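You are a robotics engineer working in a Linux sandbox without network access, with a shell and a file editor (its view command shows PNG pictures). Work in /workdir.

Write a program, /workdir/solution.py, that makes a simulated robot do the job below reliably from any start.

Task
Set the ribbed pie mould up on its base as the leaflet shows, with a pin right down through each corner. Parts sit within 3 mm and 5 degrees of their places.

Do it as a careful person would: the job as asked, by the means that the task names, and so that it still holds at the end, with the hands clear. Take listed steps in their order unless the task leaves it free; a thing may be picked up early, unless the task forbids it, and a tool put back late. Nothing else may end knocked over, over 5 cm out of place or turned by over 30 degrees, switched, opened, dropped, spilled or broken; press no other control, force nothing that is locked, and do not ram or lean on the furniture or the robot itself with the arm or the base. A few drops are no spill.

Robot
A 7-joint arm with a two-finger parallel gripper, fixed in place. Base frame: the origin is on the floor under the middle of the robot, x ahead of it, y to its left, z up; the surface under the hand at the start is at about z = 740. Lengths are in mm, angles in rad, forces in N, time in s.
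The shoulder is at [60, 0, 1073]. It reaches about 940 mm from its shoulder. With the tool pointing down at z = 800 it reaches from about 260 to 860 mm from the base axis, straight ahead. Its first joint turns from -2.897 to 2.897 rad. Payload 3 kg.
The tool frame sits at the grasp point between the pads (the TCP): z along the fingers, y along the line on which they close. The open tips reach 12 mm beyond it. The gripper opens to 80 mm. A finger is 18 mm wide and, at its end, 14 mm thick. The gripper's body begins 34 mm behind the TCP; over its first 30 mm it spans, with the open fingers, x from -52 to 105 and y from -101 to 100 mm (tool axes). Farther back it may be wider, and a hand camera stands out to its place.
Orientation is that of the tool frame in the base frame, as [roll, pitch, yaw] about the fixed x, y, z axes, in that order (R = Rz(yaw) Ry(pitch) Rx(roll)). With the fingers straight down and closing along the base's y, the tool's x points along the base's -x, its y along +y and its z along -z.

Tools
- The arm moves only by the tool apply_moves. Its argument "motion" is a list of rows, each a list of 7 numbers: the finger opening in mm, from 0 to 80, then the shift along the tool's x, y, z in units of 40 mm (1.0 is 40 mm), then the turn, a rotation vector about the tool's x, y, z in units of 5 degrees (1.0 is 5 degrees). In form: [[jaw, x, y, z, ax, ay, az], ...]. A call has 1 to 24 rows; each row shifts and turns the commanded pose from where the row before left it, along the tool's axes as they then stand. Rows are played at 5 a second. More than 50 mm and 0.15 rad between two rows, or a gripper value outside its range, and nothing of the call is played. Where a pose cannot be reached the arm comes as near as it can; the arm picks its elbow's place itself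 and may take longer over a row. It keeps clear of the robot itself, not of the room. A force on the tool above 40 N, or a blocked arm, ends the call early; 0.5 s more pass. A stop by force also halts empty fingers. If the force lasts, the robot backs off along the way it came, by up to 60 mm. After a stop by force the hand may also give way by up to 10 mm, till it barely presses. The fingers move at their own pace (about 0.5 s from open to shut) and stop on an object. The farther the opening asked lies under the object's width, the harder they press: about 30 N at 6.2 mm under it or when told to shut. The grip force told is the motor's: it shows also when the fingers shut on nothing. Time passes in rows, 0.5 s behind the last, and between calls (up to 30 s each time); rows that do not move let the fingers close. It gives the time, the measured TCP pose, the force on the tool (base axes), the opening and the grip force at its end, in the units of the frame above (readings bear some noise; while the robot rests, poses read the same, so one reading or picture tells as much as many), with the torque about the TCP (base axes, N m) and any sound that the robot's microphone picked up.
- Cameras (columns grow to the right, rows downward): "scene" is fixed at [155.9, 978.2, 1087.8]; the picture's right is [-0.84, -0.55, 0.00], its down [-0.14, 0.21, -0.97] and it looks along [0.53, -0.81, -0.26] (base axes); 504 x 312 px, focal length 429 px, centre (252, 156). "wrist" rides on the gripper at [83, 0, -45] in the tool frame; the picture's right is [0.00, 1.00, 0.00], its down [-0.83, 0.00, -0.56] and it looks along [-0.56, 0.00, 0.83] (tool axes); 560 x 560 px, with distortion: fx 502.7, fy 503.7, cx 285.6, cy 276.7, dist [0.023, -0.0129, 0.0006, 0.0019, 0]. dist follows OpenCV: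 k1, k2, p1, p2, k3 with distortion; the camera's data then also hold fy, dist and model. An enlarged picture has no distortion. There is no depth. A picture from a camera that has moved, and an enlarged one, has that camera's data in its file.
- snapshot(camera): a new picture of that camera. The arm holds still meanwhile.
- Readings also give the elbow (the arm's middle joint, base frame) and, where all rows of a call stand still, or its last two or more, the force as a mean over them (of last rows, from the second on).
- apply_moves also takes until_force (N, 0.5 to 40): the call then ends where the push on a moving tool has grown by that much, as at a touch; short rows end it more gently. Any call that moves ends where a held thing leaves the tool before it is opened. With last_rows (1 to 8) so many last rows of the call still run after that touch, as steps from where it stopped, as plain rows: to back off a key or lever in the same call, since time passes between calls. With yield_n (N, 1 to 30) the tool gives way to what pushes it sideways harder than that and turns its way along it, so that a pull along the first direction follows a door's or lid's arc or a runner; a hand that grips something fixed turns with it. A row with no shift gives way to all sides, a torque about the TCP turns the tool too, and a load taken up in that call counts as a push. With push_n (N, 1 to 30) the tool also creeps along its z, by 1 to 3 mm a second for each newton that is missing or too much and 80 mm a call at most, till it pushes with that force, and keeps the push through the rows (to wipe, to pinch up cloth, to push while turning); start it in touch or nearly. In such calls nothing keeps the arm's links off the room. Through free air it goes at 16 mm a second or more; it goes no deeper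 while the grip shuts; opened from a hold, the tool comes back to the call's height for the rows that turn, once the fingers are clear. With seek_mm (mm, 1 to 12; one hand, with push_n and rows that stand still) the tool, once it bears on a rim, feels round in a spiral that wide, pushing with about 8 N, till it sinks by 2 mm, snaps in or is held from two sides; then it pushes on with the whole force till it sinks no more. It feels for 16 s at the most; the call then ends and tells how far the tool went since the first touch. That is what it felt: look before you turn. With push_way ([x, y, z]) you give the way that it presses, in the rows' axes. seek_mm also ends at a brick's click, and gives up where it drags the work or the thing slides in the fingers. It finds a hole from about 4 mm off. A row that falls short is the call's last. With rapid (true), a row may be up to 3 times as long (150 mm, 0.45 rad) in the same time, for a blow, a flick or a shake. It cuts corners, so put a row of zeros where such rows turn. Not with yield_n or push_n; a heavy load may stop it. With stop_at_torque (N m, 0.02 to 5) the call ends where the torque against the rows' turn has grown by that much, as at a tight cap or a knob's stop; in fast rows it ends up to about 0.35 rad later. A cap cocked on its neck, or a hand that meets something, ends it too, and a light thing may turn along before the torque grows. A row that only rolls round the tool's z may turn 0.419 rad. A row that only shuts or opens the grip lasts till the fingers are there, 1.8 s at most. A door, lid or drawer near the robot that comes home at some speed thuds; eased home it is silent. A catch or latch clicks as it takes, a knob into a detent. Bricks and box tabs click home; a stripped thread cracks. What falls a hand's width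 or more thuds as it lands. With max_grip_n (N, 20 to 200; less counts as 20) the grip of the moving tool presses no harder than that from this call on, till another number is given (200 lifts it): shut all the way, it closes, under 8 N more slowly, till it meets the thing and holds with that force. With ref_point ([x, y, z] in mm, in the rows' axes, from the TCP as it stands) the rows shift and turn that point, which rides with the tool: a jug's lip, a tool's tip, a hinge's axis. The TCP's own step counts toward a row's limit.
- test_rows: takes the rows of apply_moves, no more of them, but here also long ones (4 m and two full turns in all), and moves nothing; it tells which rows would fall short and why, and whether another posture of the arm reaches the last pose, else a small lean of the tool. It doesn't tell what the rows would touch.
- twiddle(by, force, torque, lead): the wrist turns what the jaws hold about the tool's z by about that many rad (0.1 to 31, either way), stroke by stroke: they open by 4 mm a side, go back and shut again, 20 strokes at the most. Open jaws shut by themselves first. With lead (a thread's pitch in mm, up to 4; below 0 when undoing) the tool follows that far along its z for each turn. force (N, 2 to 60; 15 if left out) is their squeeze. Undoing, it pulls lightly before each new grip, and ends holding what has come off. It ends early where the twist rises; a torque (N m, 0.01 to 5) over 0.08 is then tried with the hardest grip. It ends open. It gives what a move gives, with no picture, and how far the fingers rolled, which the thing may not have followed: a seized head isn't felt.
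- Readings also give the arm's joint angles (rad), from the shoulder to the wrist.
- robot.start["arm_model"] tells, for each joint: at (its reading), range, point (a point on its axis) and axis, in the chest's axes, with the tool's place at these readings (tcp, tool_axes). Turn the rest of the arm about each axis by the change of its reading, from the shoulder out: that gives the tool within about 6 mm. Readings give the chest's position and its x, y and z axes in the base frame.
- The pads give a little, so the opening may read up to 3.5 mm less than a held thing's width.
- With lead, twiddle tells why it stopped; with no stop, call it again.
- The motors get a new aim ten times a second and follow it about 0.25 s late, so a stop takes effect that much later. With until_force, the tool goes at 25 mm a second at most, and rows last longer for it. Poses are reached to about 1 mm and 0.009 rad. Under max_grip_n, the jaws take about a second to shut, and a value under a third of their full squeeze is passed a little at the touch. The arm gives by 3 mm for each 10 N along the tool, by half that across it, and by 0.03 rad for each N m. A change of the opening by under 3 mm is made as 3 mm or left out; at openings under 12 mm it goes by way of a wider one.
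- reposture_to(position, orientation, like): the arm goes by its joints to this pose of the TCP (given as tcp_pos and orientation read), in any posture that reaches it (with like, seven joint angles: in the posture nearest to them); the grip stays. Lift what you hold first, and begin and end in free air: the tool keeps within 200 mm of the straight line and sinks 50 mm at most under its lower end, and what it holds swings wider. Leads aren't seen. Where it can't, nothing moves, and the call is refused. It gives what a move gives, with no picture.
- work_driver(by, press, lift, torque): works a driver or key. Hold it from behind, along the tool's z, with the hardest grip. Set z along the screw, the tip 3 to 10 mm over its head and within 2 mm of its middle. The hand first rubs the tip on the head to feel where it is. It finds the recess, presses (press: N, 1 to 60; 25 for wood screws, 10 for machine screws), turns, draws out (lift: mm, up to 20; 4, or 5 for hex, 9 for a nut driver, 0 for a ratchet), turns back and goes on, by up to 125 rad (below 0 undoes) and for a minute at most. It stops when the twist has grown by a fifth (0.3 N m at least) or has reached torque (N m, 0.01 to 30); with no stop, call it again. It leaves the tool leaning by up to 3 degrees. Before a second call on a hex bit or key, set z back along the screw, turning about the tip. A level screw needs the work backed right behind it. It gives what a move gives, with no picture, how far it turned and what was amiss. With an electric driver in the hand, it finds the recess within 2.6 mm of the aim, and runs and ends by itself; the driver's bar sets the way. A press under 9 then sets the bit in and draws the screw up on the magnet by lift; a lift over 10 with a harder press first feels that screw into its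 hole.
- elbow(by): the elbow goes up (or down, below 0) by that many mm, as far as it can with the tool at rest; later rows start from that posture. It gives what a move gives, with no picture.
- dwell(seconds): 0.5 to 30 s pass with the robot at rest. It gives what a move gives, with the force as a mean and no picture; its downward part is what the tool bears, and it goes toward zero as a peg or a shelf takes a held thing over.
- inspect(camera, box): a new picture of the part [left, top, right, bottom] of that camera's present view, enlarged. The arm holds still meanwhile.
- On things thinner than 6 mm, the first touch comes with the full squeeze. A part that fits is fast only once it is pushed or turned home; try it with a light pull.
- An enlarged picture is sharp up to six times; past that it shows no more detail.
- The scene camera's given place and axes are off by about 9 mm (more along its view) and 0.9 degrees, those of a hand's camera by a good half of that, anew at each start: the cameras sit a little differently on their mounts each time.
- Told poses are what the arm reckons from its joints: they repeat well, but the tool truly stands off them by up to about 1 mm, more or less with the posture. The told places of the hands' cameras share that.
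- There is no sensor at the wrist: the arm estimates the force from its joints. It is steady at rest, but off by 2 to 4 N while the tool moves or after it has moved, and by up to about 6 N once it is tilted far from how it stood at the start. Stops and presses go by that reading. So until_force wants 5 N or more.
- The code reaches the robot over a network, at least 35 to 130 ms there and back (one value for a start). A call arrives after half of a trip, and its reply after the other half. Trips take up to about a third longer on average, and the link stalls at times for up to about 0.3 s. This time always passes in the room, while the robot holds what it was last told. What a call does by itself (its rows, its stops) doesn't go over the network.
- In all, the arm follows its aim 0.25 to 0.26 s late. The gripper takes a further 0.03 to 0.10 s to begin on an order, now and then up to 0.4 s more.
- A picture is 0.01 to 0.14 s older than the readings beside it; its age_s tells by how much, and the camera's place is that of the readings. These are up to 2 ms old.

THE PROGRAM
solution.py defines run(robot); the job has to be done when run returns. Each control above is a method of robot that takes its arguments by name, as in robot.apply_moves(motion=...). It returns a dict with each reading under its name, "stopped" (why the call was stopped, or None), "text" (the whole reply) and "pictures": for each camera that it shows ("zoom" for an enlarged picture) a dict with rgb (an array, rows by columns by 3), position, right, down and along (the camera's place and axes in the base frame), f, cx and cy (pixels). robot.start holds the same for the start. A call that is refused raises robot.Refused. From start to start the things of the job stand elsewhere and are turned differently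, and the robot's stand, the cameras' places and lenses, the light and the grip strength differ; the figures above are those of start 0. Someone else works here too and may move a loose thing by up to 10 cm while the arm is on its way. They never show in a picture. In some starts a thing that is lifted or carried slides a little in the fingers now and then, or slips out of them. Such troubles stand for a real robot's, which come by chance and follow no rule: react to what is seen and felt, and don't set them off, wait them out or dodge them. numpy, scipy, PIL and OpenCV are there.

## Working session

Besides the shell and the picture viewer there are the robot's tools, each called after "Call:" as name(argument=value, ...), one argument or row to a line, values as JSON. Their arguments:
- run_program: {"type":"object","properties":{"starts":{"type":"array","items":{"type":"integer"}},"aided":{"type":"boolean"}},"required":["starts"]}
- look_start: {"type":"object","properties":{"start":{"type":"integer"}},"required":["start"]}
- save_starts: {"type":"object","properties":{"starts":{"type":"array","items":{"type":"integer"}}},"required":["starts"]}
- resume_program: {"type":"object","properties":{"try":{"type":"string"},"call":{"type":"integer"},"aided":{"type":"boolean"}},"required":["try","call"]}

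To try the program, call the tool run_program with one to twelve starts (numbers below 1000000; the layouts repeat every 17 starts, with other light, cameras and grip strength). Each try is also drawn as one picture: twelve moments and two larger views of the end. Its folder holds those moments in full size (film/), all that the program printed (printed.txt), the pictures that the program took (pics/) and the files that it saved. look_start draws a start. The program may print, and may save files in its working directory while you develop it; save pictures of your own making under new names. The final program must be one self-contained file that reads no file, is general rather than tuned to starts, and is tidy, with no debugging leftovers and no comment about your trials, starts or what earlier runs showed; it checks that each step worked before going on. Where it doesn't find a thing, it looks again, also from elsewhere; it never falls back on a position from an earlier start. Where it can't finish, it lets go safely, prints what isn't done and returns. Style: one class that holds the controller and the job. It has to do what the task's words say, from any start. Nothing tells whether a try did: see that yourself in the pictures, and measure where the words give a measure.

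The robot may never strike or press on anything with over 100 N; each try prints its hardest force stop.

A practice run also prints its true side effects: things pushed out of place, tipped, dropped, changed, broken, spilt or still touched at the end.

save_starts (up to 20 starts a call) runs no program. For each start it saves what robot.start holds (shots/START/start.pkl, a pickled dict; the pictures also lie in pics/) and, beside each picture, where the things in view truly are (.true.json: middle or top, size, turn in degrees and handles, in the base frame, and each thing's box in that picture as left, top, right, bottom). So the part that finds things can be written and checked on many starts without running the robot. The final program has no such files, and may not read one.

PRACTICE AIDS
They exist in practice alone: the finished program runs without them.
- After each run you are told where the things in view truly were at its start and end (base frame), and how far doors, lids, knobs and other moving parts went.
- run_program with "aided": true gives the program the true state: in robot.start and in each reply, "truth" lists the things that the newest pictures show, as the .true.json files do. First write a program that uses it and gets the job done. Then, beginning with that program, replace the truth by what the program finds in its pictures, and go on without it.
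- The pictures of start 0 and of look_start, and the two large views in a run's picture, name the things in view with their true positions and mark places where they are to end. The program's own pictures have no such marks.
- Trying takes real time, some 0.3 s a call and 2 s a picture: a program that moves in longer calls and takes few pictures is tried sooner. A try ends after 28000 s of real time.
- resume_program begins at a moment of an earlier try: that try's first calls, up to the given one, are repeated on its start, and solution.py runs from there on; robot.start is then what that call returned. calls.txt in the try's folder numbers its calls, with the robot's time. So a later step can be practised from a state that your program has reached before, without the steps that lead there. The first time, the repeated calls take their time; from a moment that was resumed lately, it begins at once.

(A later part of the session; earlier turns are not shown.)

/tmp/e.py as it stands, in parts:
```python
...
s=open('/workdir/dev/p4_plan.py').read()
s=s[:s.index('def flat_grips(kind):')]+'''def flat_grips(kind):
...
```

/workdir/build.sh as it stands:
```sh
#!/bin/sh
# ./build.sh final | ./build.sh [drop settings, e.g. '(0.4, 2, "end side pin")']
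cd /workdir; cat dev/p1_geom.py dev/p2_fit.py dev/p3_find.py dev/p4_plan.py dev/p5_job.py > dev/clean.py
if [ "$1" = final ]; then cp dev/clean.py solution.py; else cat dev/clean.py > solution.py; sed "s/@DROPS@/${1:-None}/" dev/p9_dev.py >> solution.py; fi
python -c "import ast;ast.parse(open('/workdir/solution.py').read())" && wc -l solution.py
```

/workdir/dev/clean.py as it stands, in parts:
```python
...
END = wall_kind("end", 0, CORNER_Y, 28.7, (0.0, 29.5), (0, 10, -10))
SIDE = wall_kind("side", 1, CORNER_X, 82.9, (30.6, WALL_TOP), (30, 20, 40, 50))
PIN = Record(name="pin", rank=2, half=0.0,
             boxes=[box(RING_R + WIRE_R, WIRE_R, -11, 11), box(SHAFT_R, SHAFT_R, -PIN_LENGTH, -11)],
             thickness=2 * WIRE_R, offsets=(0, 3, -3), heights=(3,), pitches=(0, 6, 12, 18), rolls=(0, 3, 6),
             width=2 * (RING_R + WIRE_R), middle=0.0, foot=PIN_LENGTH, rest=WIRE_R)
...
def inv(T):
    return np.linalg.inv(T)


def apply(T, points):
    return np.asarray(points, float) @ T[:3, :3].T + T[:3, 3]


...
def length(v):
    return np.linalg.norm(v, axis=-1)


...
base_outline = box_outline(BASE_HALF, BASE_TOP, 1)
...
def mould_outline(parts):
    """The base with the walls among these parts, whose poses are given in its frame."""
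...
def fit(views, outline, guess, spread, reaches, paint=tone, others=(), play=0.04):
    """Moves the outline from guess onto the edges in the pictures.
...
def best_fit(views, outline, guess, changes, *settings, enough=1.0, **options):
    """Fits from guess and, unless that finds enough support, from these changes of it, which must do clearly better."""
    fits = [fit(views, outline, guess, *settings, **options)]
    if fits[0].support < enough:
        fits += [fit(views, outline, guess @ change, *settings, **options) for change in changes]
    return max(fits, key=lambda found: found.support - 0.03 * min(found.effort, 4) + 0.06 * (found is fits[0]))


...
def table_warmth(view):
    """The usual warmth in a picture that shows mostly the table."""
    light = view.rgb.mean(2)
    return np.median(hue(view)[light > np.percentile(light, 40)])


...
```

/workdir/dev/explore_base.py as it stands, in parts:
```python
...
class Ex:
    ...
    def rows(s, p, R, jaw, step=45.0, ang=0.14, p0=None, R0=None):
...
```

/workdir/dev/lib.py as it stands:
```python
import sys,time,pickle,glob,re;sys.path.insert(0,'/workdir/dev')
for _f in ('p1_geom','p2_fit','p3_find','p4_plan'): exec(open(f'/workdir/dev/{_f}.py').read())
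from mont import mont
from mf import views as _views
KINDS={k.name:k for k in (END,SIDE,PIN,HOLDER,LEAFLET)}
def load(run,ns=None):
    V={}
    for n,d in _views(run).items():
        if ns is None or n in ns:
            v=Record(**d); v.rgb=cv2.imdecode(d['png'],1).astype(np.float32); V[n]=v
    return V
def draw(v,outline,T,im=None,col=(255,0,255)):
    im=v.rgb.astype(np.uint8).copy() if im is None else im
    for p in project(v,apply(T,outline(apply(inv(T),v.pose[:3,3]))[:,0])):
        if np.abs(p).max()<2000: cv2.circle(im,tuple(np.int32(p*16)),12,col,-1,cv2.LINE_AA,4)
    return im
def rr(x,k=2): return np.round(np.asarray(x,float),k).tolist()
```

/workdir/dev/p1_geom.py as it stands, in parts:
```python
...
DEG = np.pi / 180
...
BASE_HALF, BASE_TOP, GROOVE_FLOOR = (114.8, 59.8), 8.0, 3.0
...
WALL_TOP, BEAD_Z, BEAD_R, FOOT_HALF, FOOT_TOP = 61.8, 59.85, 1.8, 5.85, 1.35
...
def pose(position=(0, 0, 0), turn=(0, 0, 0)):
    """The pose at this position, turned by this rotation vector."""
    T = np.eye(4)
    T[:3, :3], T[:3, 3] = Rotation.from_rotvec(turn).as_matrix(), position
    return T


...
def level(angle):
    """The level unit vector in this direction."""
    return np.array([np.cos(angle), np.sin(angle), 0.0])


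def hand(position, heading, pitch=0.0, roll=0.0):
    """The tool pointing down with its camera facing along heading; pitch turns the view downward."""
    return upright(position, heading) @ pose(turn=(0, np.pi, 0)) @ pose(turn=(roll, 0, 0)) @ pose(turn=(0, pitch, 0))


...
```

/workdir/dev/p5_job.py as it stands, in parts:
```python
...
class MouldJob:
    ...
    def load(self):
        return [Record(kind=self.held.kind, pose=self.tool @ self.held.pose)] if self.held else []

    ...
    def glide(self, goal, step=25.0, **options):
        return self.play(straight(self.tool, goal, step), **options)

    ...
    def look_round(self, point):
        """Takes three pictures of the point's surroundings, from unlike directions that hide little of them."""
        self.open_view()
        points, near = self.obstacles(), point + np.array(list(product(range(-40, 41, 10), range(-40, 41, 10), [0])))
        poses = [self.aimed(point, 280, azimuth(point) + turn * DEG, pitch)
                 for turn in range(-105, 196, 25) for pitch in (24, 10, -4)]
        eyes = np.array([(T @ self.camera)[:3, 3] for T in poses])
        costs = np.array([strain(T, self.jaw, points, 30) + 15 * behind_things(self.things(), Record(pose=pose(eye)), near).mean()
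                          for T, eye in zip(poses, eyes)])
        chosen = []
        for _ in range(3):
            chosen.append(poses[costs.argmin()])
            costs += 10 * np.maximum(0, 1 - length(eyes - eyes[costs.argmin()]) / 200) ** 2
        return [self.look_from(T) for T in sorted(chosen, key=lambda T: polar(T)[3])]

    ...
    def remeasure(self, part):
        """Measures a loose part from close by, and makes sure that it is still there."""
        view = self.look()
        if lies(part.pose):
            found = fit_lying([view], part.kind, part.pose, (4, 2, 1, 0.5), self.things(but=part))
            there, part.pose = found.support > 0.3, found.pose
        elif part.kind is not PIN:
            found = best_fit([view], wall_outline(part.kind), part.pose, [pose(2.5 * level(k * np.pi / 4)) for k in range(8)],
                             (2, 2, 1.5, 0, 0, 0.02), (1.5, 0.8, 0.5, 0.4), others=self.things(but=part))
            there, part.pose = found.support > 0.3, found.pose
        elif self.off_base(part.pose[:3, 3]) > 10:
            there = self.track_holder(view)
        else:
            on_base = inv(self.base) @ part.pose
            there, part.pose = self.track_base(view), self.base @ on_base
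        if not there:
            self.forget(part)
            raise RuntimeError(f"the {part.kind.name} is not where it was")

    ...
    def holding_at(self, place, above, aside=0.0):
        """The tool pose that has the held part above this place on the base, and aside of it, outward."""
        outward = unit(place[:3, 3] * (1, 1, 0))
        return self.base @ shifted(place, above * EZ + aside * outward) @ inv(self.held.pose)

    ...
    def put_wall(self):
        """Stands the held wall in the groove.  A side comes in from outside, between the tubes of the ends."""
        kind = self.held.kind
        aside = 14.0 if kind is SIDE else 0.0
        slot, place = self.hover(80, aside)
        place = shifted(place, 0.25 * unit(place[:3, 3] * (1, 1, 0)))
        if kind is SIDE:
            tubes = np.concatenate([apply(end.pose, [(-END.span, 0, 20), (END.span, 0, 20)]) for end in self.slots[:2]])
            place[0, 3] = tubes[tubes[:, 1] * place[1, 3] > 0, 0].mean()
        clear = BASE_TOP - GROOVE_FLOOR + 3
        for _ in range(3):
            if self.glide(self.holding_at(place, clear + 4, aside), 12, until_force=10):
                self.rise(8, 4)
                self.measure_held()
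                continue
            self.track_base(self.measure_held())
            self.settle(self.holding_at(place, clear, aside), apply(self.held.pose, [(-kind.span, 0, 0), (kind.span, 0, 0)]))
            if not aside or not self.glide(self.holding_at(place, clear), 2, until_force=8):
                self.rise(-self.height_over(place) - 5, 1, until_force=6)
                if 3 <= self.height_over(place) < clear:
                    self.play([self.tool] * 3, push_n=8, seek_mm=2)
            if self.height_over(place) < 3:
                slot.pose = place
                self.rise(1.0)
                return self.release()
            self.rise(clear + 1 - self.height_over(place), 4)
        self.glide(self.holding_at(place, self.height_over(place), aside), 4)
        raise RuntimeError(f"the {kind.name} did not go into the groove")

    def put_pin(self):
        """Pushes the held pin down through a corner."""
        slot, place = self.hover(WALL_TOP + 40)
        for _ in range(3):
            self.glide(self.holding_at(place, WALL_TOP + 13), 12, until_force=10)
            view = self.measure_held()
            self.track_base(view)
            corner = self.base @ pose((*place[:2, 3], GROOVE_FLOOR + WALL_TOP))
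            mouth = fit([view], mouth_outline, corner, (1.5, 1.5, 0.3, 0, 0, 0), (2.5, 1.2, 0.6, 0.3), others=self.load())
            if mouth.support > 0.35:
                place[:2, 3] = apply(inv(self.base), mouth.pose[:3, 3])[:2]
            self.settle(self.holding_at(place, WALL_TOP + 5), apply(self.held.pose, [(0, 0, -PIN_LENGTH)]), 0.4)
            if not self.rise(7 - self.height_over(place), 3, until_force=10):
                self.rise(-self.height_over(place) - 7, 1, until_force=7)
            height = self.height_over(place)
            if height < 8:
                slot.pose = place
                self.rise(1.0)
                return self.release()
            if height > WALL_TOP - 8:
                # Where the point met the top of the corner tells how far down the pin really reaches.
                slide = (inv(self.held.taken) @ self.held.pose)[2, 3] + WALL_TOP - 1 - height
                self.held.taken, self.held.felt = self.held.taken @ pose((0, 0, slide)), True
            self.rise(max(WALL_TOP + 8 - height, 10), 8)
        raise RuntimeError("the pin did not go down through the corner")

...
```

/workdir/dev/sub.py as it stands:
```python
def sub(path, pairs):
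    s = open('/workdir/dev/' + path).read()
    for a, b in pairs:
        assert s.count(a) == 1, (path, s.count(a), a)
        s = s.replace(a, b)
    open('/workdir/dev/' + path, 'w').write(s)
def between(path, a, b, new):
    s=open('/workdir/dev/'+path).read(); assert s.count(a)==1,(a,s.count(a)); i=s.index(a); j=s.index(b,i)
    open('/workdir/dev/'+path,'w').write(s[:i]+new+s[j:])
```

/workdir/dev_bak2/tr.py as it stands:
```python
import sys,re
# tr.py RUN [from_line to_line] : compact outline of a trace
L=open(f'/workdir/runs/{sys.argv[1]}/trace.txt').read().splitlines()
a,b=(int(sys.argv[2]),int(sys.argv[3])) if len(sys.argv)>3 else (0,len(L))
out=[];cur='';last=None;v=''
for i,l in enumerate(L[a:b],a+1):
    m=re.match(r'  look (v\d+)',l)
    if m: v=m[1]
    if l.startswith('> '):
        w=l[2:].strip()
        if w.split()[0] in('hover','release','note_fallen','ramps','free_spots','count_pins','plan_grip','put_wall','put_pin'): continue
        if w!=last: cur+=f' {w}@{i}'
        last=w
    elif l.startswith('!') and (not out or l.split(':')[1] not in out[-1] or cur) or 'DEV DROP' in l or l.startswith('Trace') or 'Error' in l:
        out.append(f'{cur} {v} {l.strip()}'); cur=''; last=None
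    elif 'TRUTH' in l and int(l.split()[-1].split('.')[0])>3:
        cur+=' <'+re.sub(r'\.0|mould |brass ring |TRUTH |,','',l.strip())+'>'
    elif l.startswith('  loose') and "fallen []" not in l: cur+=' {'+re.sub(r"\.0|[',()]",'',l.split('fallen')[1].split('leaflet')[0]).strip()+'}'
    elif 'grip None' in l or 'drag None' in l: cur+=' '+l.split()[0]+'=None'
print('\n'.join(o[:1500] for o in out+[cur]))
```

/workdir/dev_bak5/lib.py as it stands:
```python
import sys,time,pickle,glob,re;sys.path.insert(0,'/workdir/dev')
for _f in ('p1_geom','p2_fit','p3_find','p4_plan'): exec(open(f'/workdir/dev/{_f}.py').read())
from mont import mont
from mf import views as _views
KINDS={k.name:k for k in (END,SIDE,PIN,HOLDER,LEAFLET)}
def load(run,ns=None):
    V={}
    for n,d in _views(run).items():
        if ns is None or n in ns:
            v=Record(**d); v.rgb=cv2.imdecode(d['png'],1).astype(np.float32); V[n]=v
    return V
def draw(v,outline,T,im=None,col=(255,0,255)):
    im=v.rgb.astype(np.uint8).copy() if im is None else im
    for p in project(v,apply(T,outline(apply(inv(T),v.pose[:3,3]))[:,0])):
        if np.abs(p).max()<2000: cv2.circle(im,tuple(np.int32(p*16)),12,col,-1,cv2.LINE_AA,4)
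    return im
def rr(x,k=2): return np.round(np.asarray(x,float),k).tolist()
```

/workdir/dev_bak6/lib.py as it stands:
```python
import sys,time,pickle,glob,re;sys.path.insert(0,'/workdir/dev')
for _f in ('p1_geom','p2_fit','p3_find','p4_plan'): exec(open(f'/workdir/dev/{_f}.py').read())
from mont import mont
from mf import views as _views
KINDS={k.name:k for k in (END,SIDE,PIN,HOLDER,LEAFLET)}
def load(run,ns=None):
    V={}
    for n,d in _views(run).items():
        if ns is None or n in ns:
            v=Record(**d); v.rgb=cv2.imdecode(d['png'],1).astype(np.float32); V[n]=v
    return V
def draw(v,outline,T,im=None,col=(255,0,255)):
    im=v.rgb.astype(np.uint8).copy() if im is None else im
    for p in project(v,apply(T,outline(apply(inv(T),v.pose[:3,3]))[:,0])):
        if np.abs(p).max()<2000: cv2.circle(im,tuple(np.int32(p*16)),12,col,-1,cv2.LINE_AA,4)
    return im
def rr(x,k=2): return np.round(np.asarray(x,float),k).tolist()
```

```bash
cd /workdir/dev && cat > b1.py <<'EOF'
from lib import *
exec(open('/workdir/dev/p5_job.py').read())
def new_outline(eye):
    e=base_outline(eye); e[e[:,0,2]>0,2]=0; return e
for run in sys.argv[1:]:
    tr=open(f'/workdir/runs/{run}/trace.txt').read()
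    ns=sorted({int(m[1]) for m in re.finditer(r'fit track_base v(\d+) box_outline',tr)})
    V=load(run,set(ns)|{3,4,5}); warmth=table_warmth(V[4]); rows=[]
    for n in ns[:45]:
        v=V[n]; v.warmth=warmth
        slots=[Record(kind=k,pose=p) for k,p in zip([END]*2+[SIDE]*2+[PIN]*4,v.slots) if p is not None]
        around=[Record(kind=KINDS[k],pose=T) for k,T in v.things]; ld=[Record(kind=KINDS[v.held[0]],pose=v.tool@v.held[1])] if v.held else []
        rough=fit([v],mould_outline(slots),v.base,(3,3,0.7,0,0,0.02),(4,2.5,1.5),others=around+ld,play=0.4)
        oth=around+[Record(kind=s.kind,pose=v.base@s.pose) for s in slots]+ld
        S=(1.5,1.5,0.5,0,0,0.01)
        old=fit([v],base_outline,rough.pose,S,(4,2,1,0.5),others=oth,play=0.1)
        co=fit([v],new_outline,rough.pose,S,(4,2,1,0.5),others=oth,play=0.1)
        new=fit([v],new_outline,rough.pose,S,(2,1,0.5),others=oth,play=0.1)
        fs=(old,co,new); d=[length((f.pose-old.pose)[:2,3]) for f in fs[1:]]
        rows.append(d+[f.support for f in fs])
        if max(d)>0.4 or length((old.pose-rough.pose)[:2,3])>1:
            b=[x for x in v.truth if x['name']=='mould base']
            print('  ',n,len(slots),'sup',rr([f.support for f in fs]),'from rough',[rr((inv(rough.pose)@f.pose)[:2,3],1) for f in fs], 'truth',rr(apply(inv(rough.pose),b[0]['centre'])[:2],1) if b else None)
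    if rows:
        r=np.array(rows); print(run,len(r),'vs old median',rr(np.median(r[:,:2],0)),'sup min',rr(r[:,2:].min(0)),'med',rr(np.median(r[:,2:],0)))
EOF
(for r in 040_start2 040_start10 040_start0 035_start2 028_start4 029_start1 034_start40 040_start8 040_start5 030_start13 028_start1 029_start0; do echo $r; done) | xargs -P 2 -n 1 python b1.py
```

```text
   98 3 sup [1.0, 1.0, 1.0] from rough [[0.0, 0.5], [-0.0, -0.3], [-0.0, -0.3]] truth [0.3, 0.8]
   99 3 sup [1.0, 0.82, 1.0] from rough [[-0.0, -0.0], [0.0, -2.5], [0.0, 0.0]] truth [0.0, 0.2]
   112 5 sup [0.95, 0.95, 0.75] from rough [[2.3, -0.1], [2.3, -0.1], [0.4, -0.1]] truth [0.7, 0.2]
   113 5 sup [0.84, 0.84, 0.73] from rough [[2.0, -0.3], [2.0, -0.2], [0.3, -0.2]] truth [0.6, 0.1]
040_start10 29 vs old median [0.01, 0.01] sup min [0.84, 0.82, 0.73] med [0.94, 0.94, 0.94]
   55 3 sup [1.0, 0.5, 0.5] from rough [[0.0, 0.2], [-0.0, -0.5], [-0.0, -0.5]] truth [-0.6, 0.6]
   68 5 sup [0.87, 0.87, 0.75] from rough [[-2.5, 0.0], [-2.5, -0.0], [-0.3, 0.0]] truth [-0.2, 0.2]
   69 5 sup [0.96, 0.96, 0.73] from rough [[-2.3, 0.1], [-2.3, 0.1], [-0.2, 0.1]] truth [0.2, 0.3]
   70 5 sup [0.95, 0.95, 0.74] from rough [[-2.2, 0.1], [-2.2, 0.0], [-0.2, 0.1]] truth [0.1, 0.4]
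   71 5 sup [0.91, 0.91, 0.83] from rough [[-2.2, 0.0], [-2.2, 0.0], [-0.2, 0.0]] truth [-0.1, 0.3]
   80 6 sup [0.91, 0.91, 0.84] from rough [[-2.4, 0.1], [-2.4, 0.0], [1.4, 0.0]] truth [0.1, 0.4]
   81 6 sup [0.97, 0.97, 0.74] from rough [[-2.3, 0.1], [-2.3, 0.1], [-0.1, 0.1]] truth [-0.0, 0.3]
   82 6 sup [0.96, 0.96, 0.76] from rough [[-2.4, 0.1], [-2.4, 0.1], [-0.4, 0.1]] truth [0.2, 0.4]
   83 6 sup [0.86, 0.86, 0.84] from rough [[-1.8, 0.0], [-1.8, 0.0], [-0.2, 0.0]] truth [0.0, 0.5]
   89 7 sup [0.97, 0.98, 0.74] from rough [[-2.4, -0.2], [-2.4, -0.2], [-0.4, -0.2]] truth [0.1, 0.3]
   90 7 sup [0.87, 0.87, 0.83] from rough [[-1.9, -0.1], [-1.9, -0.1], [-0.2, -0.1]] truth [-0.0, 0.1]
040_start2 31 vs old median [0.01, 0.01] sup min [0.86, 0.5, 0.5] med [0.98, 0.99, 0.99]
   32 0 sup [0.88, 0.98, 0.74] from rough [[-2.6, 0.0], [-2.7, -0.0], [-0.0, 0.0]] truth [-3.0, 0.7]
040_start0 25 vs old median [0.0, 0.0] sup min [0.88, 0.6, 0.74] med [1.0, 1.0, 1.0]
   105 6 sup [0.97, 0.97, 0.79] from rough [[-2.3, -0.2], [-2.3, -0.2], [1.2, -0.2]] truth [0.4, 0.3]
   106 6 sup [0.95, 0.95, 0.79] from rough [[-2.3, -0.2], [-2.3, -0.2], [-0.2, -0.2]] truth [0.5, 0.1]
   112 7 sup [0.91, 0.92, 0.83] from rough [[-2.5, 0.0], [-2.5, 0.0], [1.2, 0.0]] truth [0.3, 0.4]
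   113 7 sup [0.96, 0.96, 0.84] from rough [[-2.4, 0.1], [-2.4, 0.1], [-0.1, 0.1]] truth [0.5, 0.6]
035_start2 25 vs old median [0.01, 0.01] sup min [0.91, 0.92, 0.79] med [0.99, 0.99, 0.99]
   35 1 sup [0.82, 0.78, 0.84] from rough [[0.1, 0.4], [-0.0, 0.0], [-0.0, -0.0]] truth [-0.4, 2.1]
   177 4 sup [1.0, 1.0, 1.0] from rough [[-1.9, -0.2], [-1.9, -0.2], [-1.9, -0.2]] truth [-2.5, 1.7]
   188 4 sup [1.0, 1.0, 1.0] from rough [[-0.8, -0.8], [-0.8, -0.8], [-0.8, -0.8]] truth [-1.5, 0.9]
   197 3 sup [0.53, 1.0, 1.0] from rough [[-0.0, -0.7], [0.0, -0.3], [-0.0, 0.1]] truth [-1.0, 1.9]
   210 4 sup [1.0, 1.0, 1.0] from rough [[-1.8, -0.3], [-1.8, -0.3], [-1.7, -0.3]] truth [-2.3, 0.7]
   264 3 sup [0.58, 1.0, 0.89] from rough [[-0.0, -0.5], [0.0, -0.1], [-0.0, 0.2]] truth [0.5, 1.1]
028_start4 45 vs old median [0.01, 0.01] sup min [0.53, 0.75, 0.75] med [1.0, 1.0, 1.0]
   43 3 sup [0.75, 0.83, 0.83] from rough [[-0.0, 0.5], [-0.0, -0.5], [-0.0, -0.5]] truth [0.1, -0.0]
   44 3 sup [1.0, 0.86, 1.0] from rough [[-0.0, -0.0], [0.0, -3.1], [-0.0, -0.0]] truth [0.3, 0.1]
   150 6 sup [0.99, 1.0, 1.0] from rough [[0.7, 0.7], [0.7, 0.8], [0.7, 0.8]] truth [0.0, 1.0]
029_start1 45 vs old median [0.01, 0.01] sup min [0.75, 0.83, 0.83] med [0.97, 0.97, 0.97]
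   24 1 sup [0.93, 0.93, 0.93] from rough [[1.1, 0.1], [1.1, 0.1], [1.1, 0.1]] truth [1.2, 0.1]
034_start40 7 vs old median [0.01, 0.01] sup min [0.73, 0.74, 0.74] med [0.98, 0.98, 0.98]
   126 3 sup [0.53, 1.0, 1.0] from rough [[0.0, 1.2], [-0.0, 0.0], [-0.0, 0.0]] truth [0.4, 0.1]
040_start8 31 vs old median [0.01, 0.01] sup min [0.53, 0.93, 0.93] med [0.99, 0.99, 0.99]
040_start5 24 vs old median [0.01, 0.0] sup min [0.72, 0.33, 0.85] med [0.99, 0.99, 0.99]
030_start13 29 vs old median [0.0, 0.0] sup min [0.83, 0.83, 0.83] med [1.0, 1.0, 1.0]
   128 7 sup [0.74, 0.82, 0.77] from rough [[-0.2, 0.1], [-2.3, 0.1], [-0.3, 0.1]] truth [-0.3, -0.3]
   170 5 sup [1.0, 1.0, 1.0] from rough [[0.2, 1.1], [0.2, 1.1], [0.2, 1.1]] truth [0.9, 1.1]
   171 5 sup [1.0, 1.0, 1.0] from rough [[1.0, 0.9], [1.0, 0.9], [1.0, 0.9]] truth [2.1, 0.9]
   172 5 sup [0.98, 1.0, 1.0] from rough [[0.9, 0.9], [0.9, 0.9], [0.9, 0.9]] truth [1.8, 0.8]
028_start1 45 vs old median [0.01, 0.01] sup min [0.74, 0.82, 0.77] med [1.0, 1.0, 1.0]
   44 3 sup [1.0, 0.36, 1.0] from rough [[-0.0, -0.0], [1.3, -0.1], [-0.0, -0.0]] truth [-0.3, 0.7]
   136 6 sup [1.0, 1.0, 1.0] from rough [[0.9, -0.4], [1.0, -0.4], [1.0, -0.4]] truth [1.0, 0.4]
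029_start0 45 vs old median [0.01, 0.01] sup min [0.9, 0.36, 0.82] med [1.0, 1.0, 1.0]
```

```bash
cd /workdir && python - <<'EOF'
exec(open('/workdir/dev/sub.py').read())
sub('p5_job.py', [
("""            mouth = fit([view], mouth_outline, corner, (1.5, 1.5, 0.3, 0, 0, 0), (2.5, 1.2, 0.6, 0.3), others=self.load())
""", """            mouth = best_fit([view], mouth_outline, corner, all_round(3), (1.5, 1.5, 0.3, 0, 0, 0), (2.5, 1.2, 0.6, 0.3),
                             others=self.load(), enough=0.6)
"""),
("[pose(2.5 * level(k * np.pi / 4)) for k in range(8)],\n                             (2, 2, 1.5", "all_round(2.5),\n                             (2, 2, 1.5"),
("""        for _ in range(3):
            if self.glide(self.holding_at(place, clear + 4""", """        for search in (2, 3.5, 5):
            if self.glide(self.holding_at(place, clear + 4"""),
("push_n=8, seek_mm=2)", "push_n=8, seek_mm=search)"),
])
sub('p1_geom.py', [("""def hand(position""", """def all_round(distance):
    \"\"\"Level shifts by this distance, in eight directions.\"\"\"
    return [pose(distance * level(turn * DEG)) for turn in range(0, 360, 45)]


def hand(position""")])
EOF
cd dev && python - <<'EOF'
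from lib import *
V=load('040_start2',{69,70,71,74})
for n,v in V.items():
    ld=[Record(kind=PIN,pose=v.tool@v.held[1])]; tip=apply(ld[0].pose,(0,0,-77)); c=np.sign(apply(inv(v.base),tip)[:2])*(90,36)
    for err in (0,-2.4,3.5):
        corner=v.base@pose((c[0]+err,c[1],GROOVE_FLOOR+WALL_TOP))
        m=best_fit([v],mouth_outline,corner,all_round(3),(1.5,1.5,0.3,0,0,0),(2.5,1.2,0.6,0.3),others=ld,enough=0.6)
        print(n,err,rr(m.support),rr(m.pose[:3,3]))
EOF
grep -h -c "seek" /workdir/runs/0[234]*/calls.txt | head -3; grep -h -B3 -A3 "put_wall<\|<put_wall rows 3 \|put_wall<put_in" /workdir/runs/0[234]*/trace.txt | grep -A1 "put_wall<put_in" | cut -c1-200 | head -20
```

```text
69 0 0.79 [708.72, 282.87, 804.74]
69 -2.4 0.79 [708.78, 282.86, 804.8]
69 3.5 0.79 [708.71, 282.87, 804.73]
70 0 0.82 [708.85, 282.96, 804.92]
70 -2.4 0.17 [711.24, 283.42, 804.9]
70 3.5 0.82 [708.83, 282.96, 804.9]
71 0 0.82 [708.75, 282.9, 804.99]
71 -2.4 0.81 [708.8, 282.9, 805.04]
71 3.5 0.82 [708.73, 282.91, 804.97]
74 0 0.8 [529.23, 292.83, 804.93]
74 -2.4 0.8 [529.22, 292.83, 804.91]
74 3.5 0.8 [529.17, 292.84, 804.85]
0
0
0
  #84 t146.1 put_wall<put_in rows 3 [701.5, 351.1, 792.0] F [-2.0, -6.2, 8.4] op 3.4 q [0.3, 0.9, 0.3, 1.4, -0.3, 0.8, -1.4]  
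   height 1.0 xy [0.44, -0.06]
--
  #112 t203.1 put_wall<put_in rows 3 [606.6, 267.6, 792.9] F [2.3, 0.9, 8.0] op 3.4 q [0.4, 0.6, 0.1, 2.0, -0.1, 0.6, 0.1]  
   height 0.15 xy [-0.59, 0.99]
--
  #125 t190.3 put_wall<put_in rows 3 [626.8, 145.4, 792.8] F [2.1, -0.3, -0.4] op 3.4 q [0.0, 0.6, 0.2, 2.1, -0.3, 0.5, -1.1] STOP stopped in row 3: it sank and bears again, or is held from t 
   height -0.04 xy [0.69, 1.77]
--
  #90 t149.6 put_wall<put_in rows 3 [698.5, 351.1, 793.6] F [0.9, 1.3, 1.7] op 3.3 q [0.2, 0.9, 0.3, 1.4, -0.4, 0.8, -1.3] STOP stopped in row 3: it sank and bears again, or is held from t 
   height 1.37 xy [-1.28, -0.8]
--
  #127 t207.0 put_wall<put_in rows 3 [598.1, 234.1, 793.1] F [-8.3, -2.1, 9.2] op 3.5 q [0.1, 0.6, 0.3, 2.0, -0.3, 0.5, -2.0]  
   height 0.36 xy [1.48, -0.29]
--
  #141 t215.4 put_wall<put_in rows 3 [574.1, 197.5, 792.7] F [-0.1, 0.4, 1.6] op 3.3 q [-0.1, 0.6, 0.4, 2.2, -0.5, 0.5, -2.1] STOP stopped in row 3: it sank and bears again, or is held from t 
   height 0.6 xy [1.55, -0.73]
--
  #123 t195.9 put_wall<put_in rows 3 [559.5, 236.2, 793.2] F [-0.9, 0.1, 7.0] op 3.6 q [0.4, 0.5, 0.1, 2.2, -0.1, 0.5, 0.4]  
   height 0.27 xy [0.53, -0.34]
```

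```bash
cd /workdir && ./build.sh '(0.4, 2, "end side pin")' && python dev/names.py
```

```text
2178 solution.py
undefined []
unused ['FINGER_HALF', '_', '__init__']
self undefined set() unused {'run', '__init__'}
long lines [661, 1051, 1955]
```

Call:
run_program(
  starts=[3,4,6,7,9,11,12,14],
  aided=true,
)

```text
start 3: the program ran to its end; ended at 462 s after 289 calls; force stops 0; side effects: none; picture: runs/041_start3/film.png
truly, at the start (base frame, mm): mould base middle [556.0, 213.0, 744.0], turned 155.0 degrees; mould end middle [524.0, 46.0, 771.0], turned -84.0 degrees; mould side middle [616.0, 490.0, 771.0], turned -96.0 degrees; mould end middle [471.0, -18.0, 771.0], turned -73.0 degrees; mould side middle [766.0, 329.0, 771.0], turned -70.0 degrees; brass ring pin middle [676.0, 16.0, 790.0], turned -64.0 degrees; brass ring pin middle [696.0, -25.0, 790.0], turned -64.0 degrees; brass ring pin middle [715.0, -66.0, 790.0], turned -64.0 degrees; brass ring pin middle [735.0, -106.0, 790.0], turned -64.0 degrees
truly, at the end (base frame, mm): mould base middle [555.0, 211.0, 744.0], turned 154.0 degrees; mould end middle [636.0, 172.0, 774.0], turned -117.0 degrees; mould side middle [538.0, 179.0, 774.0], turned -26.0 degrees; mould end middle [474.0, 250.0, 774.0], turned -117.0 degrees; mould side middle [571.0, 243.0, 774.0], turned -26.0 degrees; brass ring pin middle [490.0, 283.0, 787.0], turned 154.0 degrees; brass ring pin middle [652.0, 203.0, 787.0], turned -26.0 degrees; brass ring pin middle [619.0, 139.0, 787.0], turned -26.0 degrees; brass ring pin middle [457.0, 218.0, 787.0], turned 154.0 degrees; pin holder middle [705.0, -46.0, 758.0], turned -65.0 degrees
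Setback: the end slipped out of the fingers.
Setback: the end is not where it was.
The mould is set up.
SCORE 8/8 worst [1.3, 1.0, 2.0]
dev drops 2

start 4: the program ran to its end; ended at 466 s after 291 calls; force stops 0; side effects: none; picture: runs/041_start4/film.png
truly, at the start (base frame, mm): mould base middle [584.0, 276.0, 744.0], turned 6.0 degrees; mould end middle [522.0, 141.0, 771.0], turned -127.0 degrees; mould side middle [548.0, 518.0, 771.0], turned -58.0 degrees; mould end middle [589.0, 58.0, 771.0], turned -89.0 degrees; mould side middle [708.0, 552.0, 771.0], turned -64.0 degrees; brass ring pin middle [669.0, 99.0, 790.0], turned -70.0 degrees
truly, at the end (base frame, mm): mould base middle [585.0, 276.0, 744.0], turned 6.0 degrees; mould end middle [495.0, 266.0, 774.0], turned -84.0 degrees; mould side middle [589.0, 240.0, 774.0], turned -173.0 degrees; mould end middle [674.0, 285.0, 774.0], turned 97.0 degrees; mould side middle [580.0, 311.0, 774.0], turned -174.0 degrees; brass ring pin middle [491.0, 302.0, 787.0], turned 6.0 degrees; brass ring pin middle [499.0, 229.0, 787.0], turned 7.0 degrees; brass ring pin middle [670.0, 321.0, 787.0], turned -174.0 degrees; brass ring pin middle [678.0, 250.0, 787.0], turned -173.0 degrees; pin holder middle [692.0, 35.0, 758.0], turned -70.0 degrees; leaflet middle [936.0, 200.0, 873.0], turned -106.0 degrees
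Setback: the end slipped out of the fingers.
The mould is set up.
SCORE 8/8 worst [1.8, 1.0, 2.0]
dev drops 2

start 6: the program ran to its end; ended at 279 s after 211 calls; force stops 0; side effects: none; picture: runs/041_start6/film.png
truly, at the start (base frame, mm): mould base middle [593.0, 174.0, 744.0], turned 88.0 degrees; mould end middle [730.0, -53.0, 771.0], turned -83.0 degrees; mould side middle [610.0, 406.0, 771.0], turned -72.0 degrees; mould end middle [672.0, -43.0, 771.0], turned -83.0 degrees; mould side middle [785.0, 356.0, 771.0], turned -129.0 degrees; brass ring pin middle [853.0, 110.0, 790.0], turned -114.0 degrees; brass ring pin middle [835.0, 68.0, 790.0], turned -114.0 degrees; brass ring pin middle [817.0, 27.0, 790.0], turned -114.0 degrees; brass ring pin middle [799.0, -14.0, 790.0], turned -114.0 degrees
truly, at the end (base frame, mm): mould base middle [593.0, 174.0, 744.0], turned 88.0 degrees; mould end middle [730.0, -53.0, 771.0], turned -83.0 degrees; mould side middle [610.0, 406.0, 771.0], turned -72.0 degrees; mould end middle [629.0, 28.0, 775.0], turned -47.0 degrees; mould side middle [785.0, 356.0, 771.0], turned -129.0 degrees; brass ring pin middle [853.0, 110.0, 790.0], turned -114.0 degrees; brass ring pin middle [835.0, 68.0, 790.0], turned -114.0 degrees; brass ring pin middle [817.0, 27.0, 790.0], turned -114.0 degrees; brass ring pin middle [799.0, -14.0, 790.0], turned -114.0 degrees; pin holder middle [825.0, 47.0, 758.0], turned -114.0 degrees
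Setback: the end slipped out of the fingers.
Setback: the end is not where it was.
Setback: the end is not where it was.
Setback: the end is not where it was.
Setback: the end is not where it was.
Setback: the end is not where it was.
Setback: the end is not where it was.
Setback: the end is not where it was.
Setback: the end is not where it was.
Setback: the end is not where it was.
Setback: the end is not where it was.
Setback: the end is not where it was.
Setback: the end is not where it was.
Setback: the end is not where it was.
Setback: the end is not where it was.
Setback: the end is not where it was.
Not done: 2 end(s), 2 side(s), 4 pin(s) not in place.
SCORE 0/8 worst [240.7, 81.0, 8.0]
dev drops 2

start 7: the program ran to its end; ended at 459 s after 291 calls; force stops 0; side effects: none; picture: runs/041_start7/film.png
truly, at the start (base frame, mm): mould base middle [636.0, 259.0, 744.0], turned 58.0 degrees; mould end middle [465.0, 40.0, 771.0], turned -117.0 degrees; mould side middle [585.0, 528.0, 771.0], turned -105.0 degrees; mould end middle [628.0, 24.0, 771.0], turned -92.0 degrees; mould side middle [691.0, 543.0, 771.0], turned -113.0 degrees; brass ring pin middle [768.0, 62.0, 790.0], turned -94.0 degrees; brass ring pin middle [765.0, 17.0, 790.0], turned -94.0 degrees; brass ring pin middle [761.0, -28.0, 790.0], turned -94.0 degrees; brass ring pin middle [759.0, -72.0, 790.0], turned -94.0 degrees
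truly, at the end (base frame, mm): mould base middle [636.0, 259.0, 744.0], turned 58.0 degrees; mould end middle [684.0, 335.0, 774.0], turned -32.0 degrees; mould side middle [667.0, 240.0, 774.0], turned -122.0 degrees; mould end middle [588.0, 182.0, 774.0], turned -32.0 degrees; mould side middle [606.0, 278.0, 774.0], turned -122.0 degrees; brass ring pin middle [558.0, 202.0, 787.0], turned -122.0 degrees; brass ring pin middle [715.0, 316.0, 787.0], turned -122.0 degrees; brass ring pin middle [620.0, 164.0, 787.0], turned -122.0 degrees; brass ring pin middle [654.0, 355.0, 787.0], turned -122.0 degrees; pin holder middle [763.0, -6.0, 758.0], turned -94.0 degrees; leaflet middle [985.0, 300.0, 873.0], turned -88.0 degrees
Setback: the end slipped out of the fingers.
Setback: the end slipped out of the fingers.
The mould is set up.
SCORE 8/8 worst [1.2, 0.0, 2.0]
dev drops 2

start 9: the program ran to its end; ended at 468 s after 309 calls; force stops 0; side effects: none; picture: runs/041_start9/film.png
truly, at the start (base frame, mm): mould base middle [382.0, 444.0, 744.0], turned -5.0 degrees; mould end middle [547.0, 314.0, 771.0], turned -31.0 degrees; mould side middle [283.0, 728.0, 771.0], turned -52.0 degrees; mould end middle [573.0, 346.0, 771.0], turned -39.0 degrees; mould side middle [388.0, 690.0, 771.0], turned -42.0 degrees; brass ring pin middle [568.0, 519.0, 790.0], turned -20.0 degrees; brass ring pin middle [611.0, 504.0, 790.0], turned -20.0 degrees; brass ring pin middle [653.0, 488.0, 790.0], turned -20.0 degrees; brass ring pin middle [695.0, 474.0, 790.0], turned -20.0 degrees; pin holder middle [633.0, 495.0, 758.0], turned -20.0 degrees
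truly, at the end (base frame, mm): mould base middle [382.0, 444.0, 744.0], turned -5.0 degrees; mould end middle [472.0, 437.0, 774.0], turned 85.0 degrees; mould side middle [379.0, 408.0, 774.0], turned -5.0 degrees; mould end middle [292.0, 451.0, 774.0], turned -95.0 degrees; mould side middle [385.0, 480.0, 774.0], turned -5.0 degrees; brass ring pin middle [469.0, 401.0, 787.0], turned 175.0 degrees; brass ring pin middle [296.0, 487.0, 787.0], turned -5.0 degrees; brass ring pin middle [475.0, 473.0, 787.0], turned 175.0 degrees; brass ring pin middle [289.0, 415.0, 787.0], turned 176.0 degrees; pin holder middle [632.0, 497.0, 758.0], turned -19.0 degrees
Setback: the end slipped out of the fingers.
Setback: the side slipped out of the fingers.
The mould is set up.
SCORE 8/8 worst [1.0, 1.0, 2.0]
dev drops 2

start 11: the program ran to its end; ended at 633 s after 381 calls; force stops 0; side effects: none; picture: runs/041_start11/film.png
truly, at the start (base frame, mm): mould base middle [597.0, 169.0, 744.0], turned -164.0 degrees; mould end middle [716.0, -62.0, 771.0], turned -121.0 degrees; mould side middle [641.0, 385.0, 771.0], turned -70.0 degrees; mould end middle [635.0, -5.0, 771.0], turned -58.0 degrees; mould side middle [702.0, 491.0, 771.0], turned -89.0 degrees; brass ring pin middle [788.0, 66.0, 790.0], turned -87.0 degrees; brass ring pin middle [791.0, 21.0, 790.0], turned -87.0 degrees
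truly, at the end (base frame, mm): mould base middle [598.0, 168.0, 744.0], turned -164.0 degrees; mould end middle [684.0, 194.0, 774.0], turned -74.0 degrees; mould side middle [608.0, 134.0, 774.0], turned -164.0 degrees; mould end middle [512.0, 143.0, 774.0], turned -73.0 degrees; mould side middle [588.0, 203.0, 774.0], turned 17.0 degrees; brass ring pin middle [521.0, 109.0, 787.0], turned 16.0 degrees; brass ring pin middle [695.0, 159.0, 787.0], turned 16.0 degrees; brass ring pin middle [674.0, 229.0, 787.0], turned 17.0 degrees; brass ring pin middle [501.0, 178.0, 787.0], turned 16.0 degrees; pin holder middle [792.0, -2.0, 758.0], turned -87.0 degrees; leaflet middle [946.0, 328.0, 873.0], turned -81.0 degrees
Setback: the end slipped out of the fingers.
Setback: the side slipped out of the fingers.
Setback: the side slipped out of the fingers.
The mould is set up.
SCORE 8/8 worst [1.7, 1.0, 2.0]
dev drops 2

start 12: the program ran to its end; ended at 1504 s after 801 calls; force stops 0; side effects: none; picture: runs/041_start12/film.png
truly, at the start (base frame, mm): mould base middle [589.0, 232.0, 744.0], turned 163.0 degrees; mould end middle [453.0, 5.0, 771.0], turned -115.0 degrees; mould side middle [489.0, 438.0, 771.0], turned -64.0 degrees; mould end middle [578.0, -5.0, 771.0], turned -76.0 degrees; mould side middle [746.0, 411.0, 771.0], turned -91.0 degrees; brass ring pin middle [725.0, 20.0, 790.0], turned -92.0 degrees; brass ring pin middle [724.0, -25.0, 790.0], turned -92.0 degrees; brass ring pin middle [722.0, -70.0, 790.0], turned -92.0 degrees; brass ring pin middle [721.0, -115.0, 790.0], turned -92.0 degrees
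truly, at the end (base frame, mm): mould base middle [589.0, 233.0, 744.0], turned 162.0 degrees; mould end middle [503.0, 261.0, 774.0], turned -108.0 degrees; mould side middle [577.0, 199.0, 774.0], turned 163.0 degrees; mould end middle [674.0, 206.0, 774.0], turned -108.0 degrees; mould side middle [600.0, 267.0, 774.0], turned -18.0 degrees; brass ring pin middle [652.0, -143.0, 742.0], turned -160.0 degrees; brass ring pin middle [524.0, 388.0, 742.0], turned -25.0 degrees; brass ring pin middle [577.0, 157.0, 748.0], turned 16.0 degrees; brass ring pin middle [465.0, 102.0, 747.0], turned 14.0 degrees; leaflet middle [904.0, 327.0, 873.0], turned -82.0 degrees
Setback: the pin slipped out of the fingers.
Setback: the pin slipped out of the fingers.
Setback: the pin slipped out of the fingers.
Setback: the pin slipped out of the fingers.
Setback: the pin slipped out of the fingers.
EXC KeyError('dev call cap')
SCORE 4/8 worst [317.4, 38.0, 97.0]
dev drops 2

start 14: the program ran to its end; ended at 567 s after 334 calls; force stops 0; side effects: none; picture: runs/041_start14/film.png
truly, at the start (base frame, mm): mould base middle [535.0, 156.0, 744.0], turned -66.0 degrees; mould end middle [563.0, -85.0, 771.0], turned -78.0 degrees; mould side middle [535.0, 413.0, 771.0], turned -69.0 degrees; mould end middle [695.0, 46.0, 771.0], turned -93.0 degrees; mould side middle [714.0, 396.0, 771.0], turned -62.0 degrees; brass ring pin middle [815.0, 43.0, 790.0], turned -85.0 degrees; brass ring pin middle [820.0, -2.0, 790.0], turned -85.0 degrees; brass ring pin middle [824.0, -47.0, 790.0], turned -85.0 degrees; brass ring pin middle [829.0, -91.0, 790.0], turned -85.0 degrees
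truly, at the end (base frame, mm): mould base middle [534.0, 155.0, 744.0], turned -66.0 degrees; mould end middle [497.0, 237.0, 774.0], turned -155.0 degrees; mould side middle [501.0, 139.0, 774.0], turned -66.0 degrees; mould end middle [570.0, 72.0, 774.0], turned -156.0 degrees; mould side middle [566.0, 169.0, 774.0], turned -66.0 degrees; brass ring pin middle [464.0, 222.0, 787.0], turned -66.0 degrees; brass ring pin middle [537.0, 58.0, 787.0], turned -66.0 degrees; brass ring pin middle [530.0, 251.0, 787.0], turned -66.0 degrees; brass ring pin middle [603.0, 87.0, 787.0], turned -66.0 degrees; pin holder middle [821.0, -25.0, 758.0], turned -85.0 degrees
Setback: the end slipped out of the fingers.
Setback: the side slipped out of the fingers.
The mould is set up.
SCORE 8/8 worst [1.4, 1.0, 2.0]
dev drops 2
```

```bash
cd /workdir; for s in 6 12; do echo "== $s"; python dev/tr.py 041_start$s | cut -c1-700 | head -9; done
```

```text
== 6
 calibrate@1 seek@55 survey@56 pick end@77 take@84 v21 ** DEV DROP at row 4
 v21 ! hover: the end slipped out of the fingers
 regroup@107 check@110 <end [629 28 775] -47 8> seek@117 pick end@121 take@128 v25 ! take: the end is not where it was
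 regroup@134 check@137 seek@143 pick end@147 take@154 v29 ! take: the end is not where it was
 regroup@160 check@163 seek@169 pick end@173 take@180 v34 ! take: the end is not where it was
 regroup@189 check@192 seek@198 pick end@202 take@209 v38 ! take: the end is not where it was
 regroup@215 check@218 seek@224 pick end@228 take@235 v42 ! take: the end is not where it was
 regroup@241 check@244 seek@250 pick end@254 take@261 v46 ! take: the end is not where it was
 regroup@267 check@270 seek@276 pick end@280 take@287 v50 ! take: the end is not where it was
== 12
 calibrate@1 seek@55 survey@56 pick end@78 take@85 check@126 pick end@134 take@141 check@183 pick side@193 take@200 check@242 pick side@254 take@261 check@304 pick pin@318 take@328 v49 ** DEV DROP at row 10
 v49 ! hover: the pin slipped out of the fingers
 regroup@348 check@349 <pin [612 247 750] -106 90> seek@368 {[pin [581 256 750]]} grip=None rake=None make_room@399 take_out@400 take@405 set_aside@419 grip=None rake pin@440 pick pin@441 take@452 <pin [617 262 747] -99 87> {[pin [585 267 750]]} grip=None rake pin@504 {[pin [584 267 750]]} grip=None {[pin [583 268 750]]} grip=None {[pin [582 268 750]]} grip=None <pin [615 258 748] -102 86> {[pin [583 266 751]]} grip=None <pin [611 264 747] -99 87> {[pin [579 269 749]]} grip=None {[pin [579 269 750]]} grip=None {[pin [577 269 750]]} grip=None {[pin [577 269 750]]} grip=None <pin [590 270 747] -99 87> {[pin [558 276 750]]} grip=None {[pin [558 275 750]]} grip=None v110 ! look_round: the pin sl
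 regroup@918 check@919 <pin [623 398 742] 119 90> seek@936 {[pin [559 273 750] pin [653 413 742]]} grip=None rake pin@977 pick pin@978 take@988 v123 ** DEV DROP at row 3
 v123 ! take: the pin slipped out of the fingers
 regroup@1008 check@1011 {[pin [559 273 750] pin [653 413 742]]} seek@1027 {[pin [559 273 750] pin [653 413 742]]} grip=None rake pin@1042 pick pin@1043 take@1053 <pin [585 272 747] -99 87> {[pin [653 413 742] pin [553 277 748]]} grip=None rake pin@1103 {[pin [653 413 742] pin [553 277 749]]} grip=None v139 ! look_round: the pin slipped out of the fingers
 regroup@1161 check@1162 <pin [524 388 742] -25 90> {[pin [653 413 742]]} seek@1179 {[pin [653 413 742] pin [551 278 749] pin [539 417 741]]} grip=None rake pin@1221 pick pin@1222 take@1232 {[pin [653 413 742] pin [539 417 741] pin [550 278 750]]} grip=None rake pin@1284 <pin [581 273 747] -99 87> {[pin [653 413 742] pin [539 417 741] pin [549 278 749]]} grip=None {[pin [653 413 742] pin [539 417 741] pin [548 279 749]]} grip=None {[pin [653 413 742] pin [539 417 741] pin [547 279 750]]} grip=None rake=None make_room@1394 set_aside@1395 seek@1427 <pin [652 -143 742] -160 90> survey@1439 PIN=None {[pin [653 413 742] pin [539 417 741] pin [547 279 750] pin [640 -112 741]]} {[pin [653 413 742] 
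 regroup@1727 check@1730 <pin [577 157 748] 16 97> {[pin [539 417 741] pin [640 -112 741] pin [432 93 751]]} seek@1749 {[pin [539 417 741] pin [640 -112 741] pin [432 93 751] pin [587 125 743]]} stand_up@1776 take@1777 v222 Traceback (most recent call last):
 v222 if s.calls > 800: raise KeyError('dev call cap')
```

```bash
cd /workdir; ls; wc -l dev/p*.py; cat build.sh
```

```text
build.sh
dev
dev_bak1
dev_bak2
dev_bak3
dev_bak4
dev_bak5
dev_bak6
pics
runs
shots
solution.py
start0
   255 dev/p1_geom.py
   274 dev/p2_fit.py
   318 dev/p3_find.py
   145 dev/p4_plan.py
  1064 dev/p5_job.py
   122 dev/p9_dev.py
  2178 total
#!/bin/sh
# ./build.sh final | ./build.sh [drop settings, e.g. '(0.4, 2, "end side pin")']
cd /workdir; cat dev/p1_geom.py dev/p2_fit.py dev/p3_find.py dev/p4_plan.py dev/p5_job.py > dev/clean.py
if [ "$1" = final ]; then cp dev/clean.py solution.py; else cat dev/clean.py > solution.py; sed "s/@DROPS@/${1:-None}/" dev/p9_dev.py >> solution.py; fi
python -c "import ast;ast.parse(open('/workdir/solution.py').read())" && wc -l solution.py
```

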